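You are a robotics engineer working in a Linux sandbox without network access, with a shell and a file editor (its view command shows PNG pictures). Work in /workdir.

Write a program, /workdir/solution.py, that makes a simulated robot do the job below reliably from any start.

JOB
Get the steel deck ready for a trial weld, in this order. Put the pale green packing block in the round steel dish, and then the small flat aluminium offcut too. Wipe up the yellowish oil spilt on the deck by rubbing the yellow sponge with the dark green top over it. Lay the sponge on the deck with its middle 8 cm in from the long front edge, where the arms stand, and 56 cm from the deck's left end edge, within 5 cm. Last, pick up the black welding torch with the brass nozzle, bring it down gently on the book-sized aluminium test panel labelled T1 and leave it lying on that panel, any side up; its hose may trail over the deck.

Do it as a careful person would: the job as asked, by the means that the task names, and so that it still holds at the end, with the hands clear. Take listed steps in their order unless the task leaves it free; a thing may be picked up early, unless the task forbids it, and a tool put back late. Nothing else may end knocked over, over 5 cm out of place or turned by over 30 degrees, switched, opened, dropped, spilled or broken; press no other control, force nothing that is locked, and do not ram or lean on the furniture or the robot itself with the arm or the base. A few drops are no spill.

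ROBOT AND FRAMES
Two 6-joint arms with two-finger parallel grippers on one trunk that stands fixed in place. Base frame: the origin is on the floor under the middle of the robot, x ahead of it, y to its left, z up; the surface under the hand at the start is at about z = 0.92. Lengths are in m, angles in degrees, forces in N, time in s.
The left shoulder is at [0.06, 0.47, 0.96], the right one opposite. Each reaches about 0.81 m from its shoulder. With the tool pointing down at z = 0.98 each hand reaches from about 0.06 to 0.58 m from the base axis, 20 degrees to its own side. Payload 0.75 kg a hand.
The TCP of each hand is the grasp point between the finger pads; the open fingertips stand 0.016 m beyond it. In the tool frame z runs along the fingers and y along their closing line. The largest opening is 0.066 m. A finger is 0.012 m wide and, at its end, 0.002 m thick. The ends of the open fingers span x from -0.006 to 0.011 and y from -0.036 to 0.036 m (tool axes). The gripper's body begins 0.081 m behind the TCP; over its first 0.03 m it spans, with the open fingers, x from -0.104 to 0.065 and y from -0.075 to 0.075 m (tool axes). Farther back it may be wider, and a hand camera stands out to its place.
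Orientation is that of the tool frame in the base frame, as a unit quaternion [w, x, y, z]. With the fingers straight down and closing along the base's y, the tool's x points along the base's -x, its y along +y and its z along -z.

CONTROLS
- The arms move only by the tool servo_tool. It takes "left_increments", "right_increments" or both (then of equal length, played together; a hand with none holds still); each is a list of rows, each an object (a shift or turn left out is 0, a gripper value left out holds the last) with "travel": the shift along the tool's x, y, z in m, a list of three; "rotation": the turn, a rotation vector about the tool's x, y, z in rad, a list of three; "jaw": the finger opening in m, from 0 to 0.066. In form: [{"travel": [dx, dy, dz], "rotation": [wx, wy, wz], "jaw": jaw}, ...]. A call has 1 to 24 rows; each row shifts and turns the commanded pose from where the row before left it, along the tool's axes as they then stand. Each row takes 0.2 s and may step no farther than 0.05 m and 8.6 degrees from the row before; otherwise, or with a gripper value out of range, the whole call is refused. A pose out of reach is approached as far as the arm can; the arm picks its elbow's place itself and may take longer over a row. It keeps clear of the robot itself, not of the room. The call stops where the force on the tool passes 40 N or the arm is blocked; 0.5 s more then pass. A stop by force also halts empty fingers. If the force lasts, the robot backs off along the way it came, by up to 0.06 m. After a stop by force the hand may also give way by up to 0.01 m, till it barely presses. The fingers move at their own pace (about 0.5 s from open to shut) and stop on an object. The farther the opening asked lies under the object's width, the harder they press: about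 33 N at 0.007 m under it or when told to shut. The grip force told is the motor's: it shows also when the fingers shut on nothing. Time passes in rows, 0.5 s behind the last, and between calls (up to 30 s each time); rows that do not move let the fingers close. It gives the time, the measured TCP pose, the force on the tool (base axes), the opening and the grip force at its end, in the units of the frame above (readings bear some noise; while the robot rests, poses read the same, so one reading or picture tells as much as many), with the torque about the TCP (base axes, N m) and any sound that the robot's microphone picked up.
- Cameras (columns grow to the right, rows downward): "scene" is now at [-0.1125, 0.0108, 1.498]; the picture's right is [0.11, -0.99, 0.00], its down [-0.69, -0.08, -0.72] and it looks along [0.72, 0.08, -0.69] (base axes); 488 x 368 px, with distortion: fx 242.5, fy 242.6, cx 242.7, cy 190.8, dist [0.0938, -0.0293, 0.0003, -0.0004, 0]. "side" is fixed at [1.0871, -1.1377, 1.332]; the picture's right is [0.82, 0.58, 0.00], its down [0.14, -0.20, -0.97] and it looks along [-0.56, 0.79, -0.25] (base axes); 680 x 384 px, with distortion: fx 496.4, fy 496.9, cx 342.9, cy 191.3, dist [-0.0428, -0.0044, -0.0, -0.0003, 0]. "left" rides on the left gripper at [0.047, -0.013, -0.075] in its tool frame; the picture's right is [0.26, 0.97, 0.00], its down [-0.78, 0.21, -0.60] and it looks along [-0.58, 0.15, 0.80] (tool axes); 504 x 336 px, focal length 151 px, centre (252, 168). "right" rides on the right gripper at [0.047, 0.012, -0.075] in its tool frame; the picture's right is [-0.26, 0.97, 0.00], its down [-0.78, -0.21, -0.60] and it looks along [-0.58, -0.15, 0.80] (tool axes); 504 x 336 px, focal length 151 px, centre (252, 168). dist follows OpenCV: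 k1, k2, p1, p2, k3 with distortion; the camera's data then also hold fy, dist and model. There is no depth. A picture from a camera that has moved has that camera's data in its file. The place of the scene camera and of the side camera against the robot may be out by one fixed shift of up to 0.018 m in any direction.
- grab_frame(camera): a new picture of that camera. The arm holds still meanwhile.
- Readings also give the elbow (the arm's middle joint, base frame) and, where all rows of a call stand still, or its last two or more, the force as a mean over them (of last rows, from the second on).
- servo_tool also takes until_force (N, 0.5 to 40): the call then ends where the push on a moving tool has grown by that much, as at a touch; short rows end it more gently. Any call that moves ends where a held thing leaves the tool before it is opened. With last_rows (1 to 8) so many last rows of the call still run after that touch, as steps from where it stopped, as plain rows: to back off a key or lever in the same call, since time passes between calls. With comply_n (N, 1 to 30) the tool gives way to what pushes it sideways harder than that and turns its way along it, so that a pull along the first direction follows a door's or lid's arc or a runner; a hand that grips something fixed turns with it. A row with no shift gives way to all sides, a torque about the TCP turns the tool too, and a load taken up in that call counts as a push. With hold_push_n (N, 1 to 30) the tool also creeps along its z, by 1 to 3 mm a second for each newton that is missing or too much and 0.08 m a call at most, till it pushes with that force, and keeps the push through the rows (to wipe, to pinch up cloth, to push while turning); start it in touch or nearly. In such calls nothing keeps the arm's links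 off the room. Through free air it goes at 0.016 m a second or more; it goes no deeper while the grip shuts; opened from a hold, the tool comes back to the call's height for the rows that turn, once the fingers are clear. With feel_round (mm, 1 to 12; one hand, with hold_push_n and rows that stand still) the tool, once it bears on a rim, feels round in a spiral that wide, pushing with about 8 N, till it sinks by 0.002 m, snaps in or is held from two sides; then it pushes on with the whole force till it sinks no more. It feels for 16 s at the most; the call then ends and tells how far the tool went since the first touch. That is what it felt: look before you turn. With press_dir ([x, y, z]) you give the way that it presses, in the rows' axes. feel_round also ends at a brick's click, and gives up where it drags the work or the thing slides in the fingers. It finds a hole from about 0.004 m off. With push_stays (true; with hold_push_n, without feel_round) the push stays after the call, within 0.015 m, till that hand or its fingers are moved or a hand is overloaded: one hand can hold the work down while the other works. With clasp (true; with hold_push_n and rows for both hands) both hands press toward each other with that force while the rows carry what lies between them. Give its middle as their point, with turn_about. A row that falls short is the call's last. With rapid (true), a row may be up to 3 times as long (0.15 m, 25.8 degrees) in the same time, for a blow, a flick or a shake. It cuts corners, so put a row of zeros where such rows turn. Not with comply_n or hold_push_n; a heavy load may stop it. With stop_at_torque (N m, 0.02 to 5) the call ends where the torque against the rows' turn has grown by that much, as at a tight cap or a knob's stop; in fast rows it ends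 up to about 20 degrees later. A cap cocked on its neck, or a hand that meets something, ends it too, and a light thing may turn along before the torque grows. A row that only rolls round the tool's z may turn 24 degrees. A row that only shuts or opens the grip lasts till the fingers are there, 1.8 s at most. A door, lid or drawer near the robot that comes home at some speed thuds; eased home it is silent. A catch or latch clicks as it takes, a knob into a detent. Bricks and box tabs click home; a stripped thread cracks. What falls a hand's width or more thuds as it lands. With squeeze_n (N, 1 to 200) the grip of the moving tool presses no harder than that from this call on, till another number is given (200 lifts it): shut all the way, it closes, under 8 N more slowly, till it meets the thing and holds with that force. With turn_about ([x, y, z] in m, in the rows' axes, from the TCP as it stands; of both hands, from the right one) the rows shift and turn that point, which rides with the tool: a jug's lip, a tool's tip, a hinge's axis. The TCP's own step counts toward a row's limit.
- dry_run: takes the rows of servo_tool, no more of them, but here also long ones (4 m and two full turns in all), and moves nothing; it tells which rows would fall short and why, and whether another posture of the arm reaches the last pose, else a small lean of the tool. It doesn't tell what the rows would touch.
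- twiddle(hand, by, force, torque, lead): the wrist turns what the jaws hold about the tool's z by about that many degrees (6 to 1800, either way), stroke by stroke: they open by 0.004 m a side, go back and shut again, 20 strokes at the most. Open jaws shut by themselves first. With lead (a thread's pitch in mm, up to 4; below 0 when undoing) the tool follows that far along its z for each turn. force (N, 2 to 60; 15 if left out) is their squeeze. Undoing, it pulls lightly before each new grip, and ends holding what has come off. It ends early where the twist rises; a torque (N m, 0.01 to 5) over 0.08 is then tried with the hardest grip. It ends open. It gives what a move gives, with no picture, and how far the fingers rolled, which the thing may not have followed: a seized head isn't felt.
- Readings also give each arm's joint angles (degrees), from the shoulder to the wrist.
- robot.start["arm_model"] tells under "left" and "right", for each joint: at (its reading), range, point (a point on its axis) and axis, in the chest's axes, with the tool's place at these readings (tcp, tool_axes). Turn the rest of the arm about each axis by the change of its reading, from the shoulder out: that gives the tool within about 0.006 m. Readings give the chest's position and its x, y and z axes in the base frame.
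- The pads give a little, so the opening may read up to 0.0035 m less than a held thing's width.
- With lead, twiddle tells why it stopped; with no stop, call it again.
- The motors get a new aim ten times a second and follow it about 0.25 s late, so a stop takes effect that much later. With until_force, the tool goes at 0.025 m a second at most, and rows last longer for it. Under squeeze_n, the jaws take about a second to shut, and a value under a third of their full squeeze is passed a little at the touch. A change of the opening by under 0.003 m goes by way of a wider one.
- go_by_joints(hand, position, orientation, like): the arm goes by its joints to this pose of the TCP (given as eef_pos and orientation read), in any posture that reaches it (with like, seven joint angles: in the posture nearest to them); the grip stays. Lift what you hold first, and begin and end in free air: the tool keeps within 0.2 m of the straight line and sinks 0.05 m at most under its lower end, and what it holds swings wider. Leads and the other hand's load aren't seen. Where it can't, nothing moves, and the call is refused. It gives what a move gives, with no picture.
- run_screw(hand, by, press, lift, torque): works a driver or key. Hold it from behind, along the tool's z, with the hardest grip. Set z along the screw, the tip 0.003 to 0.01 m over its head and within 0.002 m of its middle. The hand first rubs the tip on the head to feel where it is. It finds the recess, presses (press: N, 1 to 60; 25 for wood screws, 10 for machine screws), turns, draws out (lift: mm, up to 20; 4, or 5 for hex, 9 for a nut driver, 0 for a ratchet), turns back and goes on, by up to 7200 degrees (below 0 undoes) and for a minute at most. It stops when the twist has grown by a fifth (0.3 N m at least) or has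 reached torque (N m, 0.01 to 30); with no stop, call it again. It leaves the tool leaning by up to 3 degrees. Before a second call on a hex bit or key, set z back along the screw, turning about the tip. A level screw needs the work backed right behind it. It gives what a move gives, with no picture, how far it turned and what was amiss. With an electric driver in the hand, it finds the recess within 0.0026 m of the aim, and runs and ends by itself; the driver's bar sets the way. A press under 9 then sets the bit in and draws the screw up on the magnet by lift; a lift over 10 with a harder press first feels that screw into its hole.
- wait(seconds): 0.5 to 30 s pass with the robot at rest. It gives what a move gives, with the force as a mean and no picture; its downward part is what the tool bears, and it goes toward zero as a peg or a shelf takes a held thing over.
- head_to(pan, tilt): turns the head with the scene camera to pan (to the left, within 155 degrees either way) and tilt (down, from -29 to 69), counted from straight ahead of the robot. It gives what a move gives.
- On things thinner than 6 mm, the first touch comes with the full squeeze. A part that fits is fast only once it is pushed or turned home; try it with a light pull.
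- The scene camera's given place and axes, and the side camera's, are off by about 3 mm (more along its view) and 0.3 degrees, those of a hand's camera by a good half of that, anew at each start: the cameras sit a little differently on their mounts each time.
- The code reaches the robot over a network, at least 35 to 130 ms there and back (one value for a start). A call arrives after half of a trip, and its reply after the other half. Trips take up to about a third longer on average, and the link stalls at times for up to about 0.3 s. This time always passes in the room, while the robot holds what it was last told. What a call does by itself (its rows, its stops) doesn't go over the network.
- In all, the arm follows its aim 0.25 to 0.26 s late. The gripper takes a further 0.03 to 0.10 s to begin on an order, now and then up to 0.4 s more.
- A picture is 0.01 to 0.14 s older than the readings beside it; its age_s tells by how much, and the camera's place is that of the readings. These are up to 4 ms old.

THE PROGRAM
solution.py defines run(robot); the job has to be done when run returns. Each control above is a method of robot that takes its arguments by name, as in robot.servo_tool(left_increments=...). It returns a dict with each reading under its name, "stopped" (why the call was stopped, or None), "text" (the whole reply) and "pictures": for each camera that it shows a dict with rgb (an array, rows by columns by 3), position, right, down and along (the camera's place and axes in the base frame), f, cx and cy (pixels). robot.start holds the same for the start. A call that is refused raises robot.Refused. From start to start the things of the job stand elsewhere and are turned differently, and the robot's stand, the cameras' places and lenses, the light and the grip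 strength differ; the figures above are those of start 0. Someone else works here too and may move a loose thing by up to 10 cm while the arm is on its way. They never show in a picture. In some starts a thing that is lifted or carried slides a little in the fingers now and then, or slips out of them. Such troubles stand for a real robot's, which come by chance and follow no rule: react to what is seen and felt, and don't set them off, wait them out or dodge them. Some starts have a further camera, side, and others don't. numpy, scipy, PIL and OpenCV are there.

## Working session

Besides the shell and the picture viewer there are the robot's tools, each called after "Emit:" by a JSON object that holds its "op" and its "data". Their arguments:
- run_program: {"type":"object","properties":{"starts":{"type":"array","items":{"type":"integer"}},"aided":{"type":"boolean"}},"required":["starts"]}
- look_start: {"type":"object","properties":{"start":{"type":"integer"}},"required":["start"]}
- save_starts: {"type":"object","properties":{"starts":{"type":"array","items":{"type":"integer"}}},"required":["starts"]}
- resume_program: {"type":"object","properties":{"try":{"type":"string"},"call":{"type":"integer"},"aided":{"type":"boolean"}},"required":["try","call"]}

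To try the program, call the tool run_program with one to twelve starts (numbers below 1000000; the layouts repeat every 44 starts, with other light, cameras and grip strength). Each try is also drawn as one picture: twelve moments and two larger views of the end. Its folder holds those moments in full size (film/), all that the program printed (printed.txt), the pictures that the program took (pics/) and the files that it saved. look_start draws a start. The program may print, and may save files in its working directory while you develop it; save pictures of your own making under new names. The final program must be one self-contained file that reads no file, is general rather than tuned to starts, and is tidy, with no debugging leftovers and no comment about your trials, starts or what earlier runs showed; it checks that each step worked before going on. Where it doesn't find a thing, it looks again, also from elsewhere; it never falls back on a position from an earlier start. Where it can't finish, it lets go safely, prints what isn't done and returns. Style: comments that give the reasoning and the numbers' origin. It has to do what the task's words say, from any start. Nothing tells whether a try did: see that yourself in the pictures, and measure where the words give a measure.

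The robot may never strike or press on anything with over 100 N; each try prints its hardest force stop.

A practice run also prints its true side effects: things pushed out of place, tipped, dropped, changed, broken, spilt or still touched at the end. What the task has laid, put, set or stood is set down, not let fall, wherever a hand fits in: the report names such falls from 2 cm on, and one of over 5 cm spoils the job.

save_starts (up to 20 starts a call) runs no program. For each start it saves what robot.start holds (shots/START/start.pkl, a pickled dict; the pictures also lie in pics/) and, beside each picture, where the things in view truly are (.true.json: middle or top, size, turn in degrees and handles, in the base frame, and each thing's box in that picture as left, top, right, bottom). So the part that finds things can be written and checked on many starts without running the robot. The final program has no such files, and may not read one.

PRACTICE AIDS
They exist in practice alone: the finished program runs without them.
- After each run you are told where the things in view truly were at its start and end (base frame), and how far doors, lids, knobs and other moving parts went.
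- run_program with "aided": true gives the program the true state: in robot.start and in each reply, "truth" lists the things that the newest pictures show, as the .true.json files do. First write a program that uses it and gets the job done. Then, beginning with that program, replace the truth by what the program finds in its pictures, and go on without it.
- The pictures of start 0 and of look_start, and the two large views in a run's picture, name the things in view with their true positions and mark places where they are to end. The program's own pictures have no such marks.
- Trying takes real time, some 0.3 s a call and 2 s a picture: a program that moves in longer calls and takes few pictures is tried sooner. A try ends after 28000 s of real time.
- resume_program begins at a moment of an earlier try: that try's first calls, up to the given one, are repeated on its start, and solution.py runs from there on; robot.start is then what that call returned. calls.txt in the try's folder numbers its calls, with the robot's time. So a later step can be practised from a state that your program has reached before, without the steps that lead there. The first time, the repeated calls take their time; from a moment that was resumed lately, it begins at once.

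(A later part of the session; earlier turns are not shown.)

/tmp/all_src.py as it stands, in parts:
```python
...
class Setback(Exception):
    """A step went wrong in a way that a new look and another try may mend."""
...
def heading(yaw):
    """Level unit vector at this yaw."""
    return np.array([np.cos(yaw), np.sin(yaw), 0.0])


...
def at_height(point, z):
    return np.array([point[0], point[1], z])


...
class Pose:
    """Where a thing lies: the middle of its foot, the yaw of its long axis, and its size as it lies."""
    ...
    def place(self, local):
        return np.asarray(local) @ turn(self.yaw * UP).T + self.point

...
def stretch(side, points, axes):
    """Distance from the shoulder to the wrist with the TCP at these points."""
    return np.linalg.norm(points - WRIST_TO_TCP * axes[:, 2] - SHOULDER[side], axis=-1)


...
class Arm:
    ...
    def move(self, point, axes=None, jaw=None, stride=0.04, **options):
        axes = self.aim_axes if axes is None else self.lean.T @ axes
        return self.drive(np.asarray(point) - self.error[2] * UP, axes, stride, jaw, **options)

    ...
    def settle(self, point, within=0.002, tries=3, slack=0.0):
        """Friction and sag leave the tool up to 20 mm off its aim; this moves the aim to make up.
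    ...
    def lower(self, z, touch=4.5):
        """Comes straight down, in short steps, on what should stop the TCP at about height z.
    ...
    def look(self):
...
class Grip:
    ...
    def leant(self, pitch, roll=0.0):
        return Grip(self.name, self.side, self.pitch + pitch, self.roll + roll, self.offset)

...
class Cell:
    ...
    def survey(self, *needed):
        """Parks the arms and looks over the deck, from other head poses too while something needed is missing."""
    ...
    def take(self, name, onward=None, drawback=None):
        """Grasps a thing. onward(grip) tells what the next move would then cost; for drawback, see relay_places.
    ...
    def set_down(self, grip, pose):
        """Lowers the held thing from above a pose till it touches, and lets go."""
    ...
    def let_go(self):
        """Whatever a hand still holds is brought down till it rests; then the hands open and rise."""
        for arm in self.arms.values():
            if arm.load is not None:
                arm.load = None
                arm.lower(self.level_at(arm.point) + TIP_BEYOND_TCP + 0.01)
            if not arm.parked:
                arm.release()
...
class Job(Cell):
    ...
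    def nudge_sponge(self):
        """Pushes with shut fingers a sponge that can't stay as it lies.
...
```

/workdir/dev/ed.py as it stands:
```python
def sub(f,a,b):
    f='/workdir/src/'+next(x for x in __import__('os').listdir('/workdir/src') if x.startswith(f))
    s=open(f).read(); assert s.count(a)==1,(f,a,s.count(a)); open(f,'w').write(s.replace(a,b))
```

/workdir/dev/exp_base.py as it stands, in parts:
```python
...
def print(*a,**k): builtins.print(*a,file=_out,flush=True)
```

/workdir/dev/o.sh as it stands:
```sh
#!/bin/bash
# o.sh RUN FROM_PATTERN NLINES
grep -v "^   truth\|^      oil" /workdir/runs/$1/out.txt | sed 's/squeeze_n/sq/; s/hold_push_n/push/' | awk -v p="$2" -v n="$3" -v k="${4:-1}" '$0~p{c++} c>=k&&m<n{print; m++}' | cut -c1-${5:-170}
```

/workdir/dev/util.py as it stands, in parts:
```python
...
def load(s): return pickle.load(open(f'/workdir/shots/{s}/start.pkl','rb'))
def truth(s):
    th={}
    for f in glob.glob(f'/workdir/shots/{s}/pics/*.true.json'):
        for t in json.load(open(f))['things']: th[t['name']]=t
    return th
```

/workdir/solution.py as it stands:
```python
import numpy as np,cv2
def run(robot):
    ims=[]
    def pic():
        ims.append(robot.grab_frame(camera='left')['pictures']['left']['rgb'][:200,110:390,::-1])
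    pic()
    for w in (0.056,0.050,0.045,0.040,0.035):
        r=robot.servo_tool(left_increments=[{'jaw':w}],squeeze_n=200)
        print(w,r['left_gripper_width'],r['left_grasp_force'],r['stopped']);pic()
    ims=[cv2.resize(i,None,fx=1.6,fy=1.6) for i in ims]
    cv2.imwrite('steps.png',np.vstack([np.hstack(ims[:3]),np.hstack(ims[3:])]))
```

```bash
cd /workdir/dev; cat t51.py; cat > t54.py <<'E'
import glob,pickle,sys
for f in sorted(glob.glob(f'/workdir/runs/{sys.argv[1]}/log.pkl')):
    L=pickle.load(open(f,'rb'));o=[]
    for i,e in enumerate(L):
        if e['cam']!='scene' or not e['tag'].startswith('survey'): continue
        for x in e['seen'] or []:
            if x['name']==sys.argv[2]:
                t=x.get('tilt',0)
                if not o or abs(o[-1][1]-t)>10: o.append((i,t))
    if len(o)>1: print(f.split('/')[-2],o)
E
python3 t54.py '0*' sponge; echo; python3 t54.py '0*' 'packing block'; python3 t51.py '022*' | cut -c1-250
```

```text
import glob,re,sys
# sponge holds: z at shut, jaw, force, z on touching, z along the wipe
for f in sorted(glob.glob(f'/workdir/runs/{sys.argv[1]}/out.txt')):
    L=open(f).read().split('\n');on=False;o=''
    for l in L:
        if l.startswith('> close_in') and 'G(sponge' in l:
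            if o: print(o)
            on=True;shut=False;o=f.split('/')[-2].replace('_start',' ')+' '+re.search(r'G\(sponge (\w)\w+ (p-?\d+ r-?\d+ o-?\d+)',l).expand(r'\1\2');last=None;wz=[]
        elif on and l.startswith('  #') and ' w=' in l:
            w=float(re.search(r' w=([\d.]+)',l).group(1))*1000;g=float(re.search(r' g=([\d.-]+)',l).group(1));z=float(re.search(r'\[[-\d.]+, [-\d.]+, ([-\d.]+)\] d',l).group(1))*1000-920
            if 'squeeze_n' in l and not shut: shut=True;o+=f' shut z{z:.0f}'+('S' if 'left the' in l else '')
            if 'hold_push' in l:
                if not wz: o+=f' | touch z{last[0]:.0f}'
                wz.append((z,g))
            elif wz: o+=' wipe z'+','.join('%.0f'%a for a,b in wz[::2]+wz[-1:])+' g%.0f-%.0f'%(min(b for a,b in wz),max(b for a,b in wz));wz=[]
            last=(z,w,g)
        elif on and l.startswith('< take'): o+=' took z%.0f w%.0f g%.0f'%last
        elif on and l.startswith('<!'):
            if wz: o+=' wipe z'+','.join('%.0f'%a for a,b in wz)
            o+=' **'+l[3:12]+' '+l.split()[-1];on=False
        elif on and l.startswith('< wipe_and_lay'): on=False
    if o: print(o)

014_start46 [(0, 0), (3, 26), (9, 0)]
021_start16 [(0, 0), (7, 180)]
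021_start19 [(0, 0), (4, 180)]
021_start3 [(0, 0), (10, 180)]
021_start4 [(0, 0), (4, 180)]
022_start133 [(0, 0), (10, 40)]
022 137 lp35 r0 o0 shut z32 took z33 w36 g8 | touch z27 wipe z26,24,23,23,23,22,23,23 g7-10
022 138 lp35 r0 o0 shut z25S took z25 w36 g7 | touch z28 wipe z30,30,21,24,21,24,22,22 g3-10
022 138 lp35 r0 o0 shut z29 took z29 w36 g9
022 139 lp35 r0 o0 shut z33S took z34 w35 g7 **wipe the  grip
022 139 lp35 r0 o0 shut z30S took z34 w28 g12 | touch z22 wipe z25,22,21,21,20,25,21,20 g8-10
022 143 lp35 r0 o0 shut z28 took z28 w36 g7 **carry the grip
022 143 lp35 r0 o0 **close_in  edge
022 143 lp35 r0 o0 shut z25S took z26 w36 g8 | touch z25 wipe z25,23,20,21,19,19,20,20 g8-10
022 145 lp35 r0 o0 shut z34S took z35 w36 g6 | touch z31 wipe z36,32,35,32,34,33,33,35,35 g2-3 **carry the grip
022 145 lp35 r0 o0 shut z27 took z27 w36 g9
022 146 lp35 r0 o0 shut z36S took z39 w37 g7 | touch z31 wipe z33,27,26,25,25,24,24,24 g9-10
022 147 lp35 r0 o0 **close_in  edge
022 147 lp35 r0 o0 shut z27 took z26 w37 g8 | touch z26 wipe z26,22,21,21,21,21,21,21 g8-10
022 152 lp35 r0 o0 shut z30S took z35 w36 g7 **wipe the  grip
022 152 lp35 r0 o0 shut z32S took z33 w36 g8 | touch z30 wipe z33,28,22,25,22,24,24,24 g7-9
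022 153 lp35 r0 o0 shut z23 took z23 w36 g7 | touch z35 wipe z42,39,41,37,42,38,37,41,35 g2-4 **carry the grip
022 153 lp35 r0 o0 **close_in  edge
022 153 lp35 r0 o0 shut z38 took z39 w36 g8
022 154 lp35 r0 o0 shut z42S took z49 w36 g7 | touch z26 wipe z29,26,24,20,16,16 **wipe the  grip
022 154 lp40 r0 o0 shut z18 took z17 w21 g10 | touch z14 wipe z15,12,15,12,15,12,14,14 g8-13
022 156 lp40 r0 o0 shut z32S took z34 w36 g9 | touch z21 wipe z21,20,17,22,18,18,18,18 g9-11
```

```bash
cd /workdir/dev; python3 - <<'E'
import pickle,glob
for f in sorted(glob.glob('/workdir/runs/0[12]*/log.pkl')):
    L=pickle.load(open(f,'rb'));o=[]
    for i,e in enumerate(L):
        if e['cam']!='scene' or not e['tag'].startswith('survey'): continue
        for x in e['seen'] or []:
            if x['name']=='sponge':
                t=round(x['centre'][2]*1000-920)
                if not o or abs(o[-1][1]-t)>3: o.append((i,t))
                last=x
    if len(o)>1: print(f.split('/')[-2],o)
print(last)
E
cat ../runs/023*/printed.txt
```

```text
011_start19 [(0, 16), (32, 209), (37, -164)]
011_start42 [(0, 16), (30, 198), (35, 186)]
013_start19 [(0, 16), (25, 34)]
013_start4 [(0, 16), (49, 212)]
014_start47 [(0, 16), (45, 33)]
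014_start48 [(0, 16), (31, 33)]
014_start67 [(0, 16), (22, 33)]
014_start71 [(0, 16), (23, -904)]
016_start9 [(0, 16), (5, 33)]
022_start138 [(0, 16), (28, 32), (30, 16)]
022_start154 [(0, 16), (23, 32), (31, -904)]
023_start137 [(0, 16), (26, 33)]
023_start143 [(0, 16), (33, 35)]
{'name': 'sponge', 'centre': [0.499, 0.087, 0.936], 'corners': [[0.547, 0.062, 0.923], [0.541, 0.122, 0.949], [0.452, 0.112, 0.937], [0.458, 0.052, 0.949]], 'top_z': 0.952}
11 0 p35 z28 w36 [8.9, 7.5, 7.0, 8.1]
7.5 -4 p35 z25 w37 [8.3, 8.4, 8.1, 7.6]
14 4 p35 z26 w36 [9.2, 7.6, 8.0, 7.8]
11 -6 p35 z28 w37 [8.5, 7.8, 7.5, 7.3]
11 0 p35 z29 w36 [8.0, 7.4, 7.6, 7.8]
7.5 -4 the left hand lost its grip
7.5 0 p35 z25 w20 [10.1, 10.5, 10.4, 10.5]
11 4 p35 z28 w20 [9.9, 10.3, 10.9, 10.5]
7.5 -4 p35 z23 w21 [9.5, 10.2, 9.7, 10.3]
11 0 p35 z28 w36 [7.7, 1.6, 2.2, 2.1]
11 0 the left hand lost its grip
7.5 -4 p35 z27 w33 [9.2, 9.7, 9.3, 9.2]
14 4 p35 z36 w35 [6.4, 1.6, 2.4, 1.8]
14 4 the left hand lost its grip
11 -6 p35 z30 w35 [7.8, 7.6, 6.2, 7.3]
11 0 p35 z28 w40 [5.8, 7.2, 7.1, 9.2]
7.5 -4 p40 z27 w33 [10.8, 10.4, 7.4, 7.7]
7.5 0 p40 z25 w33 [10.9, 8.3, 8.7, 8.4]
11 4 p40 z29 w35 [8.0, 7.8, 7.3, 7.3]
7.5 -4 p40 z25 w35 [8.9, 8.6, 8.2, 7.7]
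11 0 p35 z25 w36 [9.5, 7.9, 8.4, 8.0]
7.5 -4 p35 z23 w36 [8.7, 9.1, 8.7, 8.8]
14 4 p35 z31 w36 [7.2, 2.5]
14 4 the left hand lost its grip
11 -6 p35 z25 w36 [3.1, 2.9, 3.1, 2.3]
11 -6 the left hand lost its grip
11 0 p35 z28 w36 [8.7, 7.4, 7.2, 7.2]
7.5 -4 p35 z20 w36 [8.7, 8.8, 9.1, 8.7]
7.5 0 p35 z18 w34 [2.7, 1.8, 1.7, 2.4]
11 4 the sponge isn't where it was
7.5 -4 can't see the sponge
11 0 p40 z29 w36 [7.1]
11 0 the left hand lost its grip
7.5 -4 p35 z27 w36 [7.8, 3.6, 3.6, 3.2]
14 4 p35 z32 w21 [9.9, 9.9, 9.7, 10.4]
11 -6 p35 z28 w21 [9.4, 9.6, 9.6, 9.7]
11 0 p35 z28 w21 [9.7, 9.3, 9.5, 9.7]
7.5 -4 p35 z22 w21 [9.7, 9.3, 10.1, 9.4]
7.5 0 p35 z24 w21 [9.4, 9.6, 9.8, 9.9]
11 4 p40 z29 w21 [9.8, 10.0, 10.0, 9.9]
7.5 -4 p35 z24 w21 [9.4, 9.6, 10.0, 9.9]
```

```bash
cd /workdir; cp -r src src_bak4; cat dev/ed.py; cat dev/build.sh; PYTHONPATH=/workdir/dev python3 - <<'E'
from ed import sub
sub('p8','''        # The sponge leaves the open fingers 3 mm a side, so it needs more looks, and closer ones.
        for back in (0.055, 0.035, 0.026) if name == "sponge" else (0.05,):
''','''        # The sponge isn't felt by the force, so its height must be seen, and that takes a closer look.
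        for back in (0.055, 0.04) if name == "sponge" else (0.05,):
''')
sub('p8','''            for back in (0.024, 0.017, 0.009, 0.0):
                arm.settle(point - back * axes[:, 2], 0.0015, 3)
                # Open fingers read 0.2 N at most, unless one has caught an edge and the sponge is rolling between them.
                if arm.grip_force > 0.45 and back:
                    raise Setback("a finger has caught the sponge's edge")
''','''            pose = self.straddle(arm, grip, pose)
''')
sub('p8','''    def drag_free(self, name):''','''    def straddle(self, arm, grip, sponge):
        """Gets the open fingers down round the sponge, which is as wide as they open; returns where it then lies.

        A finger that came down on its edge would roll it over. So the hand is rolled, and its lower finger
        goes down well beside the sponge and pushes it along. The other one then just clears the far edge.
        """
        point, axes = grip.point(sponge, JAW_OPEN), grip.axes(sponge.yaw)
        rolled = {way: grip.leant(0.0, way * np.radians(15)).axes(sponge.yaw) for way in (1, -1)}
        way = min(rolled, key=lambda way: stretch(arm.side, point, rolled[way]))
        tip, across = np.array([0.0, -way * JAW_OPEN / 2, TIP_BEYOND_TCP]), way * axes[:, 1]
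        # The roll puts the tips 17 mm apart in height: one goes 8 mm under the top, and the other stays above it.
        beside = point + axes @ tip
        beside += axes[:, 2] * (sponge.point[2] + sponge.size[2] - 0.004 - beside[2]) / axes[2, 2]
        start = beside - rolled[way] @ tip - 0.008 * across
        arm.go(start - 0.02 * axes[:, 2], rolled[way], stride=0.01)
        for stop in (start - 0.02 * axes[:, 2], start, start + 0.011 * across):
            arm.settle(stop, 0.002)
        # Were the hand to draw back even by a millimetre, the second finger would catch. So it keeps on pushing.
        sag = arm.aim + arm.error[2] * UP - arm.point
        arm.go(beside - axes @ tip + 0.01 * across + sag, axes, stride=0.004)
        sponge = Pose(sponge.point + across * ((arm.point - point) @ across), sponge.yaw, sponge.size)
        for back in (0.008, 0.0):
            # Open fingers read 0.2 N at most, unless one has caught an edge and the sponge is rolling between them.
            if arm.grip_force > 0.45:
                raise Setback("a finger has caught the sponge's edge")
            arm.settle(grip.point(sponge, JAW_OPEN) - back * axes[:, 2], 0.0015)
        return sponge

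    def drag_free(self, name):''')
E
cat > dev/e15.py <<'E'
_shut=Arm.shut
def shut2(self,jaw,squeeze,thing):
    self.look(); t=self.robot.truth['sponge']
    c=np.array(t['corners']); print('   before shut: g',self.grip_force,'z',[round(z*1000-920) for z in c[:,2]],'top',t['top_z'],end=' ')
    _shut(self,jaw,squeeze,thing)
Arm.shut=shut2
def run(robot):
    job=Job(robot)
    job.survey('sponge','panel','dish')
    home=job.known['sponge']
    for rise,off,to in ((7.5,-4,.58),(7.5,-4,.72),(4,-6,.58),(4,-6,.72),(11,0,.58),(7.5,-4,.72),(4,-6,.58),(11,0,.72)):
        HOLDS['sponge']=HOLDS['sponge']._replace(tip_rise=rise/1000,offsets=(off/1000,),roll=0,shut_to=to)
        try:
            if 'sponge' not in job.known: job.survey('sponge')
            if job.known['sponge'].size==SPONGE_ON_SIDE:
                job.nudge_sponge();job.survey('sponge');print('righted')
            was=job.known['sponge']
            grip,_=job.take('sponge')
            arm=job.arms[grip.side];gs=[arm.grip_force];ws=[arm.jaw];zs=[]
            here=Pose(at_height(arm.point-grip.offset*heading(arm.yaw),DECK_Z),arm.yaw,job.held_size)
            here.point=(here.point+home.point)/2
            z=arm.point[2]
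            try:
                arm.rise(z+0.035,0.01);gs.append(arm.grip_force)
                start,axes=grip.point(here,arm.jaw),grip.axes(here.yaw)
                arm.go(start+0.015*UP,axes,stride=0.01);arm.lower(start[2]);zs.append(arm.point[2])
                for u,v in ((0,1),(0,-1),(-1,-1),(-1,1),(0,0)):
                    p=Pose(here.place((0.02*u,0.025*v,0)),here.yaw)
                    arm.move(at_height(grip.point(p,arm.jaw),arm.point[2]),axes,stride=0.012,hold_push_n=3,press_dir=(-UP@arm.aim_axes).tolist())
                    gs.append(arm.grip_force);zs.append(arm.point[2])
                arm.rise(z+0.035,0.01);gs.append(arm.grip_force)
                job.set_down(grip,here)
            finally:
                print('\n',rise,off,to,'p%.0f'%np.degrees(grip.pitch),'z%.0f w%.0f'%((z-.92)*1000,ws[0]*1000),gs,[round(a*1000-920) for a in zs])
        except Setback as e:
            print(rise,off,e);job.let_go();job.known.pop('sponge',None)
E
dev/build.sh e15.py
```

```text
def sub(f,a,b):
    f='/workdir/src/'+next(x for x in __import__('os').listdir('/workdir/src') if x.startswith(f))
    s=open(f).read(); assert s.count(a)==1,(f,a,s.count(a)); open(f,'w').write(s.replace(a,b))
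#!/bin/bash
cd /workdir
if [ "$1" = final ]; then cat src/p*.py > solution.py
elif [ -n "$1" ]; then cat src/p*.py dev/$1 dev/spy.py > solution.py
else cat src/p*.py dev/spy.py > solution.py; fi
python3 -m py_compile solution.py; wc -l solution.py; date
1846 solution.py
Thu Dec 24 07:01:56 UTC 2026
```

Emit:
{"op": "run_program", "data": {"starts": [137,139,143,152], "aided": true}}

```text
start 137: the program ran to its end; ended at 554 s after 534 calls; force stops 0; side effects: none; picture: runs/025_start137/film.png
truly, at the start (base frame, m): packing block middle [0.36, -0.225, 0.95], turned -90.0 degrees; steel parts dish middle [0.291, 0.18, 0.941], turned 113.0 degrees; aluminium offcut middle [0.36, -0.335, 0.945], turned -90.0 degrees; sponge middle [0.516, 0.221, 0.936]; steel deck top [0.57, -0.2, 0.92], turned -90.0 degrees; welding torch middle [0.641, -0.342, 0.938], turned -90.0 degrees; aluminium test panel middle [0.38, -0.285, 0.931], turned -90.0 degrees; gas nozzle middle [0.54, -0.252, 0.93], turned -90.0 degrees; pliers middle [0.342, 0.399, 0.928], turned -90.0 degrees; torch trigger middle [0.662, -0.353, 0.939], slid to -0.0 (shut 0.0, open 0.005)
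truly, at the end (base frame, m): packing block middle [0.36, -0.225, 0.95], turned -90.0 degrees; steel parts dish middle [0.291, 0.18, 0.941], turned 113.0 degrees; aluminium offcut middle [0.36, -0.335, 0.945], turned -90.0 degrees; sponge middle [0.529, 0.212, 0.936]; steel deck top [0.57, -0.2, 0.92], turned -90.0 degrees; welding torch middle [0.641, -0.342, 0.938], turned -90.0 degrees; aluminium test panel middle [0.38, -0.285, 0.931], turned -90.0 degrees; scouring pad middle [0.66, 0.29, 0.925], turned -78.0 degrees; pliers middle [0.342, 0.399, 0.928], turned -90.0 degrees; spray bottle middle [0.85, 0.22, 1.055], turned 70.0 degrees; spray bottle trigger middle [0.837, 0.186, 1.145], turned to -0.0 degrees (shut 0.0, open 20.0); gas nozzle middle [0.54, -0.252, 0.93], turned -90.0 degrees
truly, parts that move: torch trigger slides from 0 (shut) to 5 (open) mm: -0 at the start, -0 to -0 on the way, -0 at the end; spray bottle trigger turns from 0 (shut) to 20 (open) degrees: -0 at the start, -0 to -0 on the way, -0 at the end
   before shut: g 0.1 z [29, 3, 3, 3] top 0.952 
 7.5 -4 0.58 p35 z25 w36 [8.8, 8.0, 8.9, 10.2, 9.9, 10.1, 10.1, 8.0] [19, 20, 19, 19, 18, 18]
   before shut: g 0.0 z [17, 3, 3, 29] top 0.952 
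 7.5 -4 0.72 p35 z25 w45 [6.5, 6.2, 6.3, 4.6, 7.8, 3.7, 6.2, 5.9] [17, 18, 18, 17, 18, 17]
   before shut: g 0.1 z [29, 29, 3, 29] top 0.952 
 4 -6 0.58 p35 z20 w37 [8.0, 8.7, 8.7, 5.6, 10.5, 5.1, 9.5, 8.7] [17, 19, 18, 17, 18, 17]
   before shut: g 0.1 z [27, 29, 13, 8] top 0.96 
 4 -6 0.72 p35 z23 w45 [5.9, 4.9, 4.9, 3.9, 5.2, 6.5, 5.7, 4.5] [18, 21, 18, 17, 17, 18]
   before shut: g 0.0 z [3, 17, 3, 29] top 0.952 
 11 0 0.58 p35 z29 w36 [7.8, 7.8, 9.5, 9.8, 8.7, 9.2, 9.3, 7.7] [22, 23, 20, 21, 21, 20]
   before shut: g 0.1 z [29, 3, 3, 29] top 0.952 
 7.5 -4 0.72 p35 z25 w45 [6.4, 6.5, 6.2, 7.2, 6.1, 4.1, 6.2, 6.3] [18, 23, 18, 17, 18, 17]
   before shut: g 0.1 z [3, 29, 3, 29] top 0.952 
 4 -6 0.58 p35 z22 w36 [8.6, 8.4, 5.7, 5.9, 7.7, 6.3, 9.6, 8.1] [18, 18, 18, 18, 18, 17]
   before shut: g 0.1 z [3, 17, 29, 29] top 0.952 
 11 0 0.72 p35 z29 w45 [5.5, 4.9, 6.3, 7.2, 6.6, 6.8, 6.4, 6.1] [21, 22, 20, 21, 21, 18]

start 139: the program ran to its end; ended at 594 s after 595 calls; force stops 0; side effects: none; picture: runs/025_start139/film.png
truly, at the start (base frame, m): packing block middle [0.37, -0.268, 0.95], turned -83.0 degrees; steel parts dish middle [0.34, 0.25, 0.941], turned -6.0 degrees; aluminium offcut middle [0.383, -0.377, 0.945], turned -83.0 degrees; sponge middle [0.543, 0.116, 0.936]; steel deck top [0.57, -0.15, 0.92], turned -90.0 degrees; welding torch middle [0.641, -0.292, 0.938], turned -90.0 degrees; aluminium test panel middle [0.397, -0.325, 0.931], turned -83.0 degrees; gas nozzle middle [0.54, -0.202, 0.93], turned -90.0 degrees; torch trigger middle [0.662, -0.303, 0.939], slid to -0.0 (shut 0.0, open 0.005); pliers middle [0.342, 0.449, 0.928], turned -90.0 degrees
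truly, at the end (base frame, m): packing block middle [0.37, -0.268, 0.95], turned -83.0 degrees; steel parts dish middle [0.34, 0.25, 0.941], turned -6.0 degrees; aluminium offcut middle [0.383, -0.377, 0.945], turned -83.0 degrees; sponge middle [0.565, 0.122, 0.936]; steel deck top [0.57, -0.15, 0.92], turned -90.0 degrees; welding torch middle [0.641, -0.292, 0.938], turned -90.0 degrees; aluminium test panel middle [0.397, -0.325, 0.931], turned -83.0 degrees; scouring pad middle [0.66, 0.34, 0.925], turned -78.0 degrees; gas nozzle middle [0.54, -0.202, 0.93], turned -90.0 degrees; spray bottle trigger middle [0.838, 0.235, 1.145], turned to -0.0 degrees (shut 0.0, open 20.0); spray bottle middle [0.85, 0.27, 1.055], turned 70.0 degrees; pliers middle [0.342, 0.449, 0.928], turned -90.0 degrees; nozzle reamer middle [0.814, -0.184, 0.929], turned -86.0 degrees; torch trigger middle [0.662, -0.303, 0.939], slid to -0.0 (shut 0.0, open 0.005)
truly, parts that move: torch trigger slides from 0 (shut) to 5 (open) mm: -0 at the start, -0 to -0 on the way, -0 at the end; spray bottle trigger turns from 0 (shut) to 20 (open) degrees: -0 at the start, -0 to -0 on the way, -0 at the end
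   before shut: g 0.1 z [29, 3, 3, 3] top 0.952 
 7.5 -4 0.58 p35 z27 w35 [7.9, 8.2, 8.6, 8.8, 9.6, 9.2, 8.4, 7.2] [22, 21, 21, 18, 19, 21]
   before shut: g 0.0 z [3, 17, 3, 3] top 0.952 
 7.5 -4 0.72 p35 z25 w44 [6.4, 6.0, 7.0, 6.8, 7.3, 6.7, 6.3, 5.7] [17, 17, 19, 17, 15, 17]
   before shut: g 0.1 z [3, 17, 3, 3] top 0.952 
 4 -6 0.58 p35 z22 w36 [8.7, 8.1, 9.1, 9.5, 10.3, 7.9, 10.5, 8.6] [15, 16, 17, 16, 15, 16]
   before shut: g 0.1 z [29, 3, 3, 3] top 0.952 
 4 -6 0.72 p35 z22 w44 [6.8, 6.7, 7.2, 6.9, 8.1, 6.9, 7.6, 5.7] [16, 16, 18, 16, 18, 17]
   before shut: g 0.0 z [29, 3, 3, 3] top 0.952 
 11 0 0.58 p35 z30 w35 [7.8, 5.8, 7.0, 7.7, 8.9, 8.6, 7.6, 5.9] [22, 25, 27, 22, 22, 25]
   before shut: g 0.1 z [3, 29, 3, 3] top 0.952 
 7.5 -4 0.72 p35 z25 w44 [6.2, 5.5, 6.3, 6.6, 6.9, 7.1, 6.7, 5.4] [18, 18, 20, 17, 16, 18]
   before shut: g 0.0 z [29, 17, 29, 3] top 0.952 
 4 -6 0.58 p35 z21 w36 [7.7, 7.4, 7.2, 7.9, 6.1, 5.4, 7.6, 7.6] [15, 16, 16, 15, 16, 16]
   before shut: g 0.1 z [3, 3, 3, 29] top 0.952 
 11 0 0.72 p35 z30 w43 [5.5, 5.3, 6.0, 5.7, 6.7, 6.4, 6.5, 5.9] [23, 22, 25, 20, 19, 21]

start 143: the program ran to its end; ended at 461 s after 418 calls; force stops 0; side effects: none; picture: runs/025_start143/film.png
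truly, at the start (base frame, m): packing block middle [0.347, -0.242, 0.95], turned 110.0 degrees; steel parts dish middle [0.287, 0.202, 0.941], turned -90.0 degrees; aluminium offcut middle [0.31, -0.138, 0.945], turned 110.0 degrees; sponge middle [0.487, 0.296, 0.936]; steel deck top [0.57, -0.15, 0.92], turned -90.0 degrees; welding torch middle [0.641, -0.292, 0.938], turned -90.0 degrees; aluminium test panel middle [0.308, -0.192, 0.931], turned 110.0 degrees; gas nozzle middle [0.541, -0.201, 0.93], turned -90.0 degrees; pliers middle [0.342, 0.449, 0.928], turned -90.0 degrees
truly, at the end (base frame, m): packing block middle [0.347, -0.242, 0.95], turned 110.0 degrees; steel parts dish middle [0.287, 0.202, 0.941], turned -90.0 degrees; aluminium offcut middle [0.31, -0.138, 0.945], turned 110.0 degrees; sponge middle [0.559, 0.272, 0.953]; steel deck top [0.57, -0.15, 0.92], turned -90.0 degrees; welding torch middle [0.641, -0.292, 0.938], turned -90.0 degrees; aluminium test panel middle [0.308, -0.192, 0.931], turned 110.0 degrees; scouring pad middle [0.671, 0.352, 0.925], turned -74.0 degrees; pliers middle [0.342, 0.449, 0.928], turned -90.0 degrees; spray bottle middle [0.85, 0.27, 1.055], turned 70.0 degrees; spray bottle trigger middle [0.837, 0.236, 1.145], turned to -0.0 degrees (shut 0.0, open 20.0); gas nozzle middle [0.541, -0.201, 0.93], turned -90.0 degrees
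truly, parts that move: spray bottle trigger turns from 0 (shut) to 20 (open) degrees: -0 at the start, -0 to -0 on the way, -0 at the end
   before shut: g 0.1 z [3, 29, 29, 3] top 0.952 
 7.5 -4 0.58 p35 z24 w36 [8.7, 8.6, 9.7, 10.2, 9.7, 8.6, 9.3, 8.9] [20, 19, 19, 18, 18, 17]
   before shut: g 0.1 z [51, 14, 13, 52] top 0.985 7.5 -4 the left hand lost its grip
righted
   before shut: g 0.1 z [14, 52, 51, 13] top 0.985 
 4 -6 0.58 p35 z25 w20 [13.8, 9.3, 9.4, 11.8, 10.6, 6.3, 8.2, 8.8] [25, 25, 25, 26, 25, 25]
righted
4 -6 a finger has caught the sponge's edge
11 0 a finger has caught the sponge's edge
7.5 -4 a finger has caught the sponge's edge
righted
4 -6 the sponge is out of reach
righted
   before shut: g 0.0 z [13, 14, 52, 51] top 0.985 
 11 0 0.72 p50 z29 w24 [6.1, 5.7, 6.4, 5.9, 6.9, 6.8, 6.7, 6.5] [23, 25, 23, 23, 23, 22]

start 152: the program ran to its end; ended at 475 s after 428 calls; force stops 0; side effects: none; picture: runs/025_start152/film.png
truly, at the start (base frame, m): packing block middle [0.362, -0.256, 0.95], turned -113.0 degrees; steel parts dish middle [0.297, 0.115, 0.941], turned -121.0 degrees; aluminium offcut middle [0.319, -0.357, 0.945], turned -113.0 degrees; sponge middle [0.504, 0.077, 0.936]; steel deck top [0.57, -0.25, 0.92], turned -90.0 degrees; welding torch middle [0.641, -0.392, 0.938], turned -90.0 degrees; aluminium test panel middle [0.357, -0.319, 0.931], turned -113.0 degrees; pliers middle [0.342, 0.349, 0.928], turned -90.0 degrees; gas nozzle middle [0.541, -0.301, 0.93], turned -90.0 degrees; scouring pad middle [0.66, 0.24, 0.925], turned -78.0 degrees; torch trigger middle [0.663, -0.402, 0.939], slid to -0.0 (shut 0.0, open 0.005)
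truly, at the end (base frame, m): packing block middle [0.362, -0.256, 0.95], turned -113.0 degrees; steel parts dish middle [0.297, 0.115, 0.941], turned -121.0 degrees; aluminium offcut middle [0.319, -0.357, 0.945], turned -113.0 degrees; sponge middle [0.556, 0.086, 0.936]; steel deck top [0.57, -0.25, 0.92], turned -90.0 degrees; welding torch middle [0.641, -0.392, 0.938], turned -90.0 degrees; aluminium test panel middle [0.357, -0.319, 0.931], turned -113.0 degrees; pliers middle [0.342, 0.349, 0.928], turned -90.0 degrees; gas nozzle middle [0.541, -0.301, 0.93], turned -90.0 degrees
truly, parts that move: torch trigger slides from 0 (shut) to 5 (open) mm: -0 at the start, -0 to -0 on the way, -0 at the end; spray bottle trigger turns from 0 (shut) to 20 (open) degrees: -0 at the start, -0 to -0 on the way, -0 at the end
   before shut: g 0.1 z [3, 29, 3, 3] top 0.952 
 7.5 -4 0.58 p40 z25 w36 [8.2, 7.5, 9.0, 8.9, 9.6, 10.3, 9.0, 7.5] [22, 19, 21, 19, 17, 19]
   before shut: g 0.1 z [52, 51, 13, 14] top 0.985 
 7.5 -4 0.72 p40 z25 w24 [5.8, 5.8, 7.2, 5.9, 6.8, 6.5, 6.1, 6.4] [21, 19, 19, 17, 17, 18]
righted
   before shut: g 0.3 z [3, 29, 3, 27] top 0.952 
 4 -6 0.58 p35 z21 w36 [3.3, 2.9, 1.6, 2.1] [16, 16, 17]
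4 -6 the left hand lost its grip
   before shut: g 0.0 z [14, 52, 51, 13] top 0.985 4 -6 the right hand lost its grip
righted
   before shut: g 0.0 z [14, 52, 51, 13] top 0.985 
 11 0 0.58 p50 z27 w21 [9.8, 9.3, 11.2, 10.7, 11.4, 11.3, 10.4, 10.5] [21, 22, 22, 20, 22, 23]
righted
   before shut: g 0.0 z [29, 29, 5, 5] top 0.954 
 7.5 -4 0.72 p55 z25 w48 [2.7, 3.9] [17]
7.5 -4 the right hand lost its grip
4 -6 the sponge is out of reach
11 0 the sponge is out of reach
```

```bash
cd /workdir; dev/o.sh 025_start143 "> close_in" 34 1 150; echo; dev/o.sh 025_start143 "> close_in" 34 2 150
```

```text
> close_in left G(sponge left p35 r0 o-4) 0.357
  #12 16.7 l2  [0.4481, 0.2877, 0.9872] d[-2, 0, -1] t[0.2, 0.1] F[-1, -1, 4] e104 j-33,59 w=0.0659 g=0.1 
  #13 17.4 l1  [0.4489, 0.2884, 0.9855] d[-3, 1, -3] t[0.3, 0.3] F[-7, 4, 1] e104 j-33,59 w=0.0659 g=0.1 
  #14 18.2 l1  [0.4497, 0.2878, 0.9858] d[-3, 1, -5] t[0.3, 0.4] F[-11, 9, -4] e104 j-32,59 w=0.0659 g=0.1 
  #15 18.9 l1  [0.4496, 0.288, 0.9864] d[-3, 2, -6] t[0.3, 0.5] F[-10, 8, -5] e104 j-32,59 w=0.0659 g=0.1 
> sight left sponge
  #16 PIC 3 left sight:sponge
      find_sponge 0.97 P(0.482,0.300,0.920,23 w60) [-0.2  0.1] -0.2
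      find_sponge 0.51 P(0.451,0.307,0.942,110 w60) [1.  7.8] 10.7
< sight P(0.482,0.300,0.920,23 w60)
  #17 21.0 l2  [0.4556, 0.2887, 0.9754] d[-2, -1, -1] t[-0.2, 0.2] F[1, -2, 6] e104 j-33,57 w=0.0659 g=0.0 
  #18 21.8 l1  [0.4565, 0.2903, 0.9746] d[-2, 0, -2] t[-0.1, 0.5] F[-3, 2, 3] e104 j-33,57 w=0.0659 g=0.1 
  #19 22.5 l1  [0.4565, 0.2902, 0.9732] d[-3, 0, -4] t[-0.0, 0.6] F[-8, 5, -1] e104 j-33,57 w=0.0659 g=0.1 
  #20 23.3 l1  [0.4563, 0.2906, 0.9732] d[-4, 1, -7] t[0.0, 0.6] F[-10, 7, -4] e104 j-33,57 w=0.0659 g=0.1 
> sight left sponge
  #21 PIC 4 left sight:sponge
      find_sponge 0.97 P(0.482,0.300,0.920,24 w60) [-0.2  0.2] 0.8
      find_sponge 0.50 P(0.455,0.307,0.942,108 w60) [2.1 7.9] 14.3
< sight P(0.482,0.300,0.920,24 w60)
  #22 25.5 l2  [0.4509, 0.3012, 0.9716] d[-1, 1, -13] t[0.7, 1.6] F[12, -8, 0] e114 j-29,41 w=0.0659 g=0.1 
  #23 26.2 l1  [0.4488, 0.3024, 0.9761] d[-3, 2, -19] t[0.7, 2.0] F[0, 0, -9] e114 j-28,42 w=0.0659 g=0.1 
  #24 26.9 l1  [0.4515, 0.3007, 0.9839] d[-3, 2, -19] t[0.7, 1.9] F[1, 0, -9] e113 j-28,44 w=0.0659 g=0.1 
  #25 27.7 l1  [0.4599, 0.3039, 0.9859] d[-4, 1, -3] t[0.0, 0.5] F[-4, 1, 3] e113 j-28,42 w=0.0659 g=0.1 
  #26 28.4 l1  [0.464, 0.3041, 0.9738] d[-1, 1, 0] t[0.1, 0.4] F[0, -2, 5] e114 j-29,39 w=0.0659 g=0.1 
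  #27 29.2 l1  [0.4633, 0.305, 0.9689] d[-1, 0, 0] t[0.1, 0.4] F[1, -2, 6] e114 j-30,38 w=0.0659 g=0.1 
  #28 29.9 l1  [0.4629, 0.2999, 0.9624] d[-4, 4, -6] t[0.2, 0.8] F[-11, 8, -3] e114 j-30,38 w=0.0659 g=0.1 
  #29 30.7 l1  [0.4668, 0.2947, 0.9675] d[-3, 3, -6] t[0.4, 0.8] F[-10, 8, -3] e112 j-30,40 w=0.0659 g=0.1 
  #30 32.0 l4  [0.4704, 0.2848, 0.96] d[-4, 3, -6] t[0.2, 0.8] F[-11, 9, -2] e102 j-34,56 w=0.0659 g=0.0 
  #31 32.8 l1  [0.4758, 0.2858, 0.951] d[-5, 1, -5] t[0.2, 1.1] F[-12, 7, 0] e102 j-34,55 w=0.0659 g=0.0 
  #32 33.5 l1  [0.4785, 0.2873, 0.9492] d[-4, 1, -5] t[0.3, 1.0] F[-11, 6, 0] e102 j-34,54 w=0.0659 g=0.1 
  #33 34.2 l1  [0.4818, 0.2887, 0.9457] d[-4, 0, -3] t[0.2, 1.0] F[-8, 4, 2] e102 j-34,54 w=0.0659 g=0.0 
  #34 35.0 l1  [0.4841, 0.2887, 0.945] d[-2, -1, -1] t[0.0, 0.5] F[-1, -2, 5] e102 j-34,53 w=0.0659 g=0.1 
  #35 35.7 l1  [0.4831, 0.2898, 0.9417] d[-1, -1, -2] t[0.1, 0.7] F[3, -4, 6] e102 j-35,52 w=0.0659 g=0.1 
  #36 PIC 5 left close_:sponge

> close_in left G(sponge left p35 r0 o-4) 0.412
  #82 84.7 l2  [0.4649, 0.2856, 0.9814] d[4, 2, -6] t[0.6, 1.4] F[5, -6, 4] e101 j-32,59 w=0.0659 g=0.1 
  #83 85.5 l1  [0.4638, 0.2862, 0.981] d[6, 4, -12] t[0.8, 1.5] F[8, -4, 0] e101 j-32,59 w=0.0659 g=0.2 
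  #84 86.2 l1  [0.4597, 0.2852, 0.9803] d[4, 4, -18] t[1.2, 2.1] F[1, 1, -6] e101 j-32,60 w=0.0659 g=0.1 
  #85 87.0 l1  [0.4603, 0.2843, 0.9856] d[4, 4, -18] t[1.3, 2.3] F[0, 2, -8] e100 j-31,62 w=0.0659 g=0.1 
> sight left sponge
  #86 PIC 7 left sight:sponge
      find_sponge 0.97 P(0.494,0.297,0.920,22 w60) [ 0.1 -0. ] -0.9
      find_sponge 0.70 P(0.494,0.297,0.942,22 w60) [ 0.2 -0.1] 21.0
< sight P(0.494,0.297,0.920,22 w60)
  #87 89.3 l3  [0.472, 0.2892, 0.9765] d[3, 2, 1] t[0.3, 0.8] F[2, -2, 5] e101 j-32,57 w=0.0659 g=0.1 
  #88 90.0 l1  [0.4708, 0.2901, 0.9737] d[4, 4, -2] t[0.6, 1.0] F[2, -1, 6] e101 j-32,57 w=0.0659 g=0.1 
  #89 90.8 l1  [0.4694, 0.2881, 0.9734] d[4, 4, -4] t[0.4, 0.9] F[-4, 7, 0] e101 j-32,57 w=0.0659 g=0.1 
  #90 91.5 l1  [0.4677, 0.2881, 0.9735] d[2, 5, -6] t[0.7, 1.2] F[-11, 10, -3] e101 j-32,58 w=0.0659 g=0.0 
> sight left sponge
  #91 PIC 8 left sight:sponge
      find_sponge 0.97 P(0.494,0.297,0.920,22 w60) [0.1 0. ] 0.9
      find_sponge 0.48 P(0.469,0.305,0.942,-76 w60) [4.3 8.3] 15.1
< sight P(0.494,0.297,0.920,22 w60)
  #92 93.7 l2  [0.4687, 0.3, 0.9693] d[5, 1, -15] t[1.4, 1.9] F[13, -8, 0] e111 j-27,42 w=0.0659 g=0.1 
  #93 94.5 l1  [0.4634, 0.3036, 0.9773] d[4, 6, -20] t[1.3, 2.4] F[0, 1, -9] e111 j-26,43 w=0.0659 g=0.1 
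  #94 95.2 l1  [0.463, 0.2986, 0.9831] d[3, 5, -20] t[1.4, 2.3] F[1, 1, -8] e110 j-26,44 w=0.0659 g=0.2 
  #95 96.0 l1  [0.4711, 0.3013, 0.9845] d[1, 4, -6] t[0.8, 1.1] F[-12, 5, -2] e110 j-26,42 w=0.0659 g=0.1 
  #96 96.7 l1  [0.4772, 0.2989, 0.9763] d[4, 0, 0] t[0.3, 0.6] F[1, -3, 7] e110 j-27,40 w=0.0659 g=0.1 
  #97 97.5 l1  [0.4755, 0.302, 0.9688] d[5, 0, -1] t[0.4, 0.5] F[2, -3, 7] e111 j-27,39 w=0.0659 g=0.0 
  #98 98.2 l1  [0.4768, 0.2989, 0.9646] d[4, 5, -4] t[0.7, 0.8] F[-11, 8, -1] e111 j-28,39 w=0.0659 g=0.1 
  #99 98.9 l1  [0.478, 0.2943, 0.9667] d[3, 5, -5] t[0.7, 0.8] F[-10, 9, -1] e110 j-28,40 w=0.0659 g=0.0 
  #100 99.7 l1  [0.4789, 0.2928, 0.9674] d[4, 5, -5] t[0.7, 0.8] F[-11, 8, -1] e110 j-28,40 w=0.0659 g=0.1 
  #101 101.0 l4  [0.4816, 0.2817, 0.9598] d[2, 5, -6] t[0.4, 1.1] F[-10, 10, -1] e100 j-33,56 w=0.0659 g=0.0 
  #102 101.8 l1  [0.4877, 0.2829, 0.9506] d[1, 3, -5] t[0.5, 1.1] F[-12, 6, 2] e99 j-33,55 w=0.0659 g=0.0 
  #103 102.5 l1  [0.4894, 0.2846, 0.9498] d[1, 3, -5] t[0.6, 0.9] F[-11, 5, 2] e99 j-33,54 w=0.0659 g=0.0 
  #104 103.3 l1  [0.4942, 0.2868, 0.9437] d[2, 3, -5] t[0.4, 1.2] F[-8, 4, 2] e99 j-33,53 w=0.0659 g=0.1 
  #105 PIC 9 left close_:sponge
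  #106 104.3 l1 {'sq': 200} [0.4952, 0.287, 0.9424] d[3, 3, -6] t[0.5, 1.0] F[-5, 3, 1] e99 j-33,53 w=0.0429 g=0.0 
```

```bash
cd /workdir; dev/o.sh 025_start152 "> close_in" 32 2 150; grep -n "sponge" src/p8_cell.py | head -30
```

```text
> close_in left G(sponge left p40 r0 o-4) 0.217
  #75 80.9 l3  [0.4722, 0.0827, 0.9624] d[4, 0, -25] t[1.5, 1.8] F[13, -22, 2] e70 j-37,66 w=0.0658 g=0.1 
  #76 81.7 l1  [0.4699, 0.0867, 0.9738] d[4, 4, -30] t[1.7, 1.8] F[4, -6, -5] e70 j-37,67 w=0.0658 g=0.1 
  #77 82.5 l1  [0.4698, 0.0846, 0.9848] d[6, 6, -31] t[1.6, 1.6] F[-1, 3, -10] e68 j-36,68 w=0.0658 g=0.0 
  #78 83.3 l1  [0.4684, 0.0827, 0.9892] d[6, 5, -29] t[1.5, 1.5] F[-3, 6, -9] e67 j-36,69 w=0.0658 g=0.1 
> sight left sponge
  #79 PIC 7 left sight:sponge
      find_sponge 0.98 P(0.500,0.083,0.920,-21 w60) [-0.5  0.5] 0.7
      find_sponge 0.66 P(0.500,0.083,0.942,159 w60) [-0.4  0.4] 22.6
< sight P(0.500,0.083,0.920,-21 w60)
  #80 86.0 l4  [0.4764, 0.0951, 0.9545] d[4, 1, -21] t[1.6, 1.1] F[11, -14, 3] e89 j-28,37 w=0.066 g=0.6 
  #81 86.8 l1  [0.4723, 0.098, 0.956] d[3, 5, -36] t[2.1, 2.1] F[-1, 2, -10] e89 j-26,38 w=0.0658 g=0.1 
  #82 87.6 l1  [0.473, 0.0942, 0.9745] d[3, 4, -34] t[2.0, 2.0] F[0, 2, -9] e87 j-25,41 w=0.0658 g=0.1 
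> sight left sponge
  #83 PIC 8 left sight:sponge
      find_sponge 0.94 P(0.504,0.089,0.920,-20 w32) [0.1 1.4] -2.5
      find_sponge 0.72 P(0.504,0.089,0.942,-20 w32) [-0.   1.1] 19.2
< sight P(0.504,0.089,0.920,-20 w32)
  #84 90.6 l4  [0.4581, 0.1216, 0.9974] d[5, 0, -24] t[1.7, 1.8] F[14, -14, 2] e98 j-6,30 w=0.0658 g=0.0 
  #85 91.4 l1  [0.4526, 0.1258, 1.0091] d[4, 4, -29] t[2.0, 2.1] F[0, 1, -10] e98 j-6,32 w=0.0658 g=0.0 
  #86 92.2 l1  [0.4541, 0.1232, 1.0194] d[5, 5, -29] t[2.0, 2.0] F[-1, 2, -10] e96 j-6,34 w=0.0658 g=0.1 
  #87 93.0 l1  [0.4532, 0.1219, 1.0212] d[6, 6, -28] t[2.0, 2.1] F[0, 2, -10] e96 j-6,35 w=0.0658 g=0.0 
  #88 93.8 l1  [0.458, 0.1179, 1.0257] d[1, 6, -11] t[1.1, 0.9] F[-14, 10, -3] e95 j-6,33 w=0.0658 g=0.0 
  #89 94.6 l1  [0.4659, 0.1149, 1.0158] d[3, 3, -5] t[0.6, 0.4] F[-2, 0, 5] e95 j-6,31 w=0.0658 g=0.2 
  #90 95.4 l1  [0.4658, 0.1157, 1.009] d[4, 2, -3] t[0.3, 0.2] F[2, -3, 8] e97 j-6,29 w=0.0658 g=0.0 
  #91 96.2 l1  [0.4629, 0.1104, 1.0032] d[5, 5, -6] t[0.6, 0.4] F[0, 2, 5] e97 j-8,29 w=0.0658 g=0.0 
  #92 96.9 l1  [0.461, 0.1077, 1.0022] d[5, 5, -9] t[0.6, 0.4] F[-6, 8, -1] e97 j-9,29 w=0.0658 g=0.0 
  #93 97.7 l1  [0.4592, 0.1071, 1.002] d[3, 5, -13] t[0.9, 0.7] F[-12, 13, -5] e96 j-9,29 w=0.0658 g=0.0 
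  #94 99.1 l3  [0.4583, 0.0961, 0.9991] d[5, 5, -11] t[0.7, 0.8] F[-10, 14, -3] e90 j-28,41 w=0.0658 g=0.1 
  #95 99.9 l1  [0.4632, 0.0924, 0.9852] d[0, 5, -12] t[0.8, 1.1] F[-11, 13, -2] e89 j-29,40 w=0.0658 g=0.0 
  #96 100.7 l1  [0.4767, 0.0899, 0.9729] d[2, 6, -12] t[0.9, 1.0] F[-12, 14, -1] e88 j-29,39 w=0.0658 g=0.0 
  #97 101.5 l1  [0.4858, 0.0846, 0.9599] d[1, 5, -12] t[0.9, 1.1] F[-14, 14, -1] e86 j-29,38 w=0.0658 g=0.1 
6:ENOUGH = {"panel": 0.38, "dish": 0.42, "block": 0.55, "offcut": 0.72, "sponge": 0.72, "torch": 0.28}
50:                  "sponge": find_sponge, "torch": find_torch}[name]
98:            for name in ("panel", "dish", "block", "sponge", "torch", "nozzle"):
130:        if name == "sponge":                    # its outline is large and crisp enough to tell the lean
188:        # The sponge isn't felt by the force, so its height must be seen, and that takes a closer look.
189:        for back in (0.055, 0.04) if name == "sponge" else (0.05,):
192:            arm.settle(point - back * axes[:, 2], 0.0015, slack=0.0 if name == "sponge" else 0.01)
196:        if name == "sponge":
212:    def straddle(self, arm, grip, sponge):
213:        """Gets the open fingers down round the sponge, which is as wide as they open; returns where it then lies.
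216:        goes down well beside the sponge and pushes it along. The other one then just clears the far edge.
218:        point, axes = grip.point(sponge, JAW_OPEN), grip.axes(sponge.yaw)
219:        rolled = {way: grip.leant(0.0, way * np.radians(15)).axes(sponge.yaw) for way in (1, -1)}
224:        beside += axes[:, 2] * (sponge.point[2] + sponge.size[2] - 0.004 - beside[2]) / axes[2, 2]
232:        sponge = Pose(sponge.point + across * ((arm.point - point) @ across), sponge.yaw, sponge.size)
234:            # Open fingers read 0.2 N at most, unless one has caught an edge and the sponge is rolling between them.
236:                raise Setback("a finger has caught the sponge's edge")
237:            arm.settle(grip.point(sponge, JAW_OPEN) - back * axes[:, 2], 0.0015)
238:        return sponge
```

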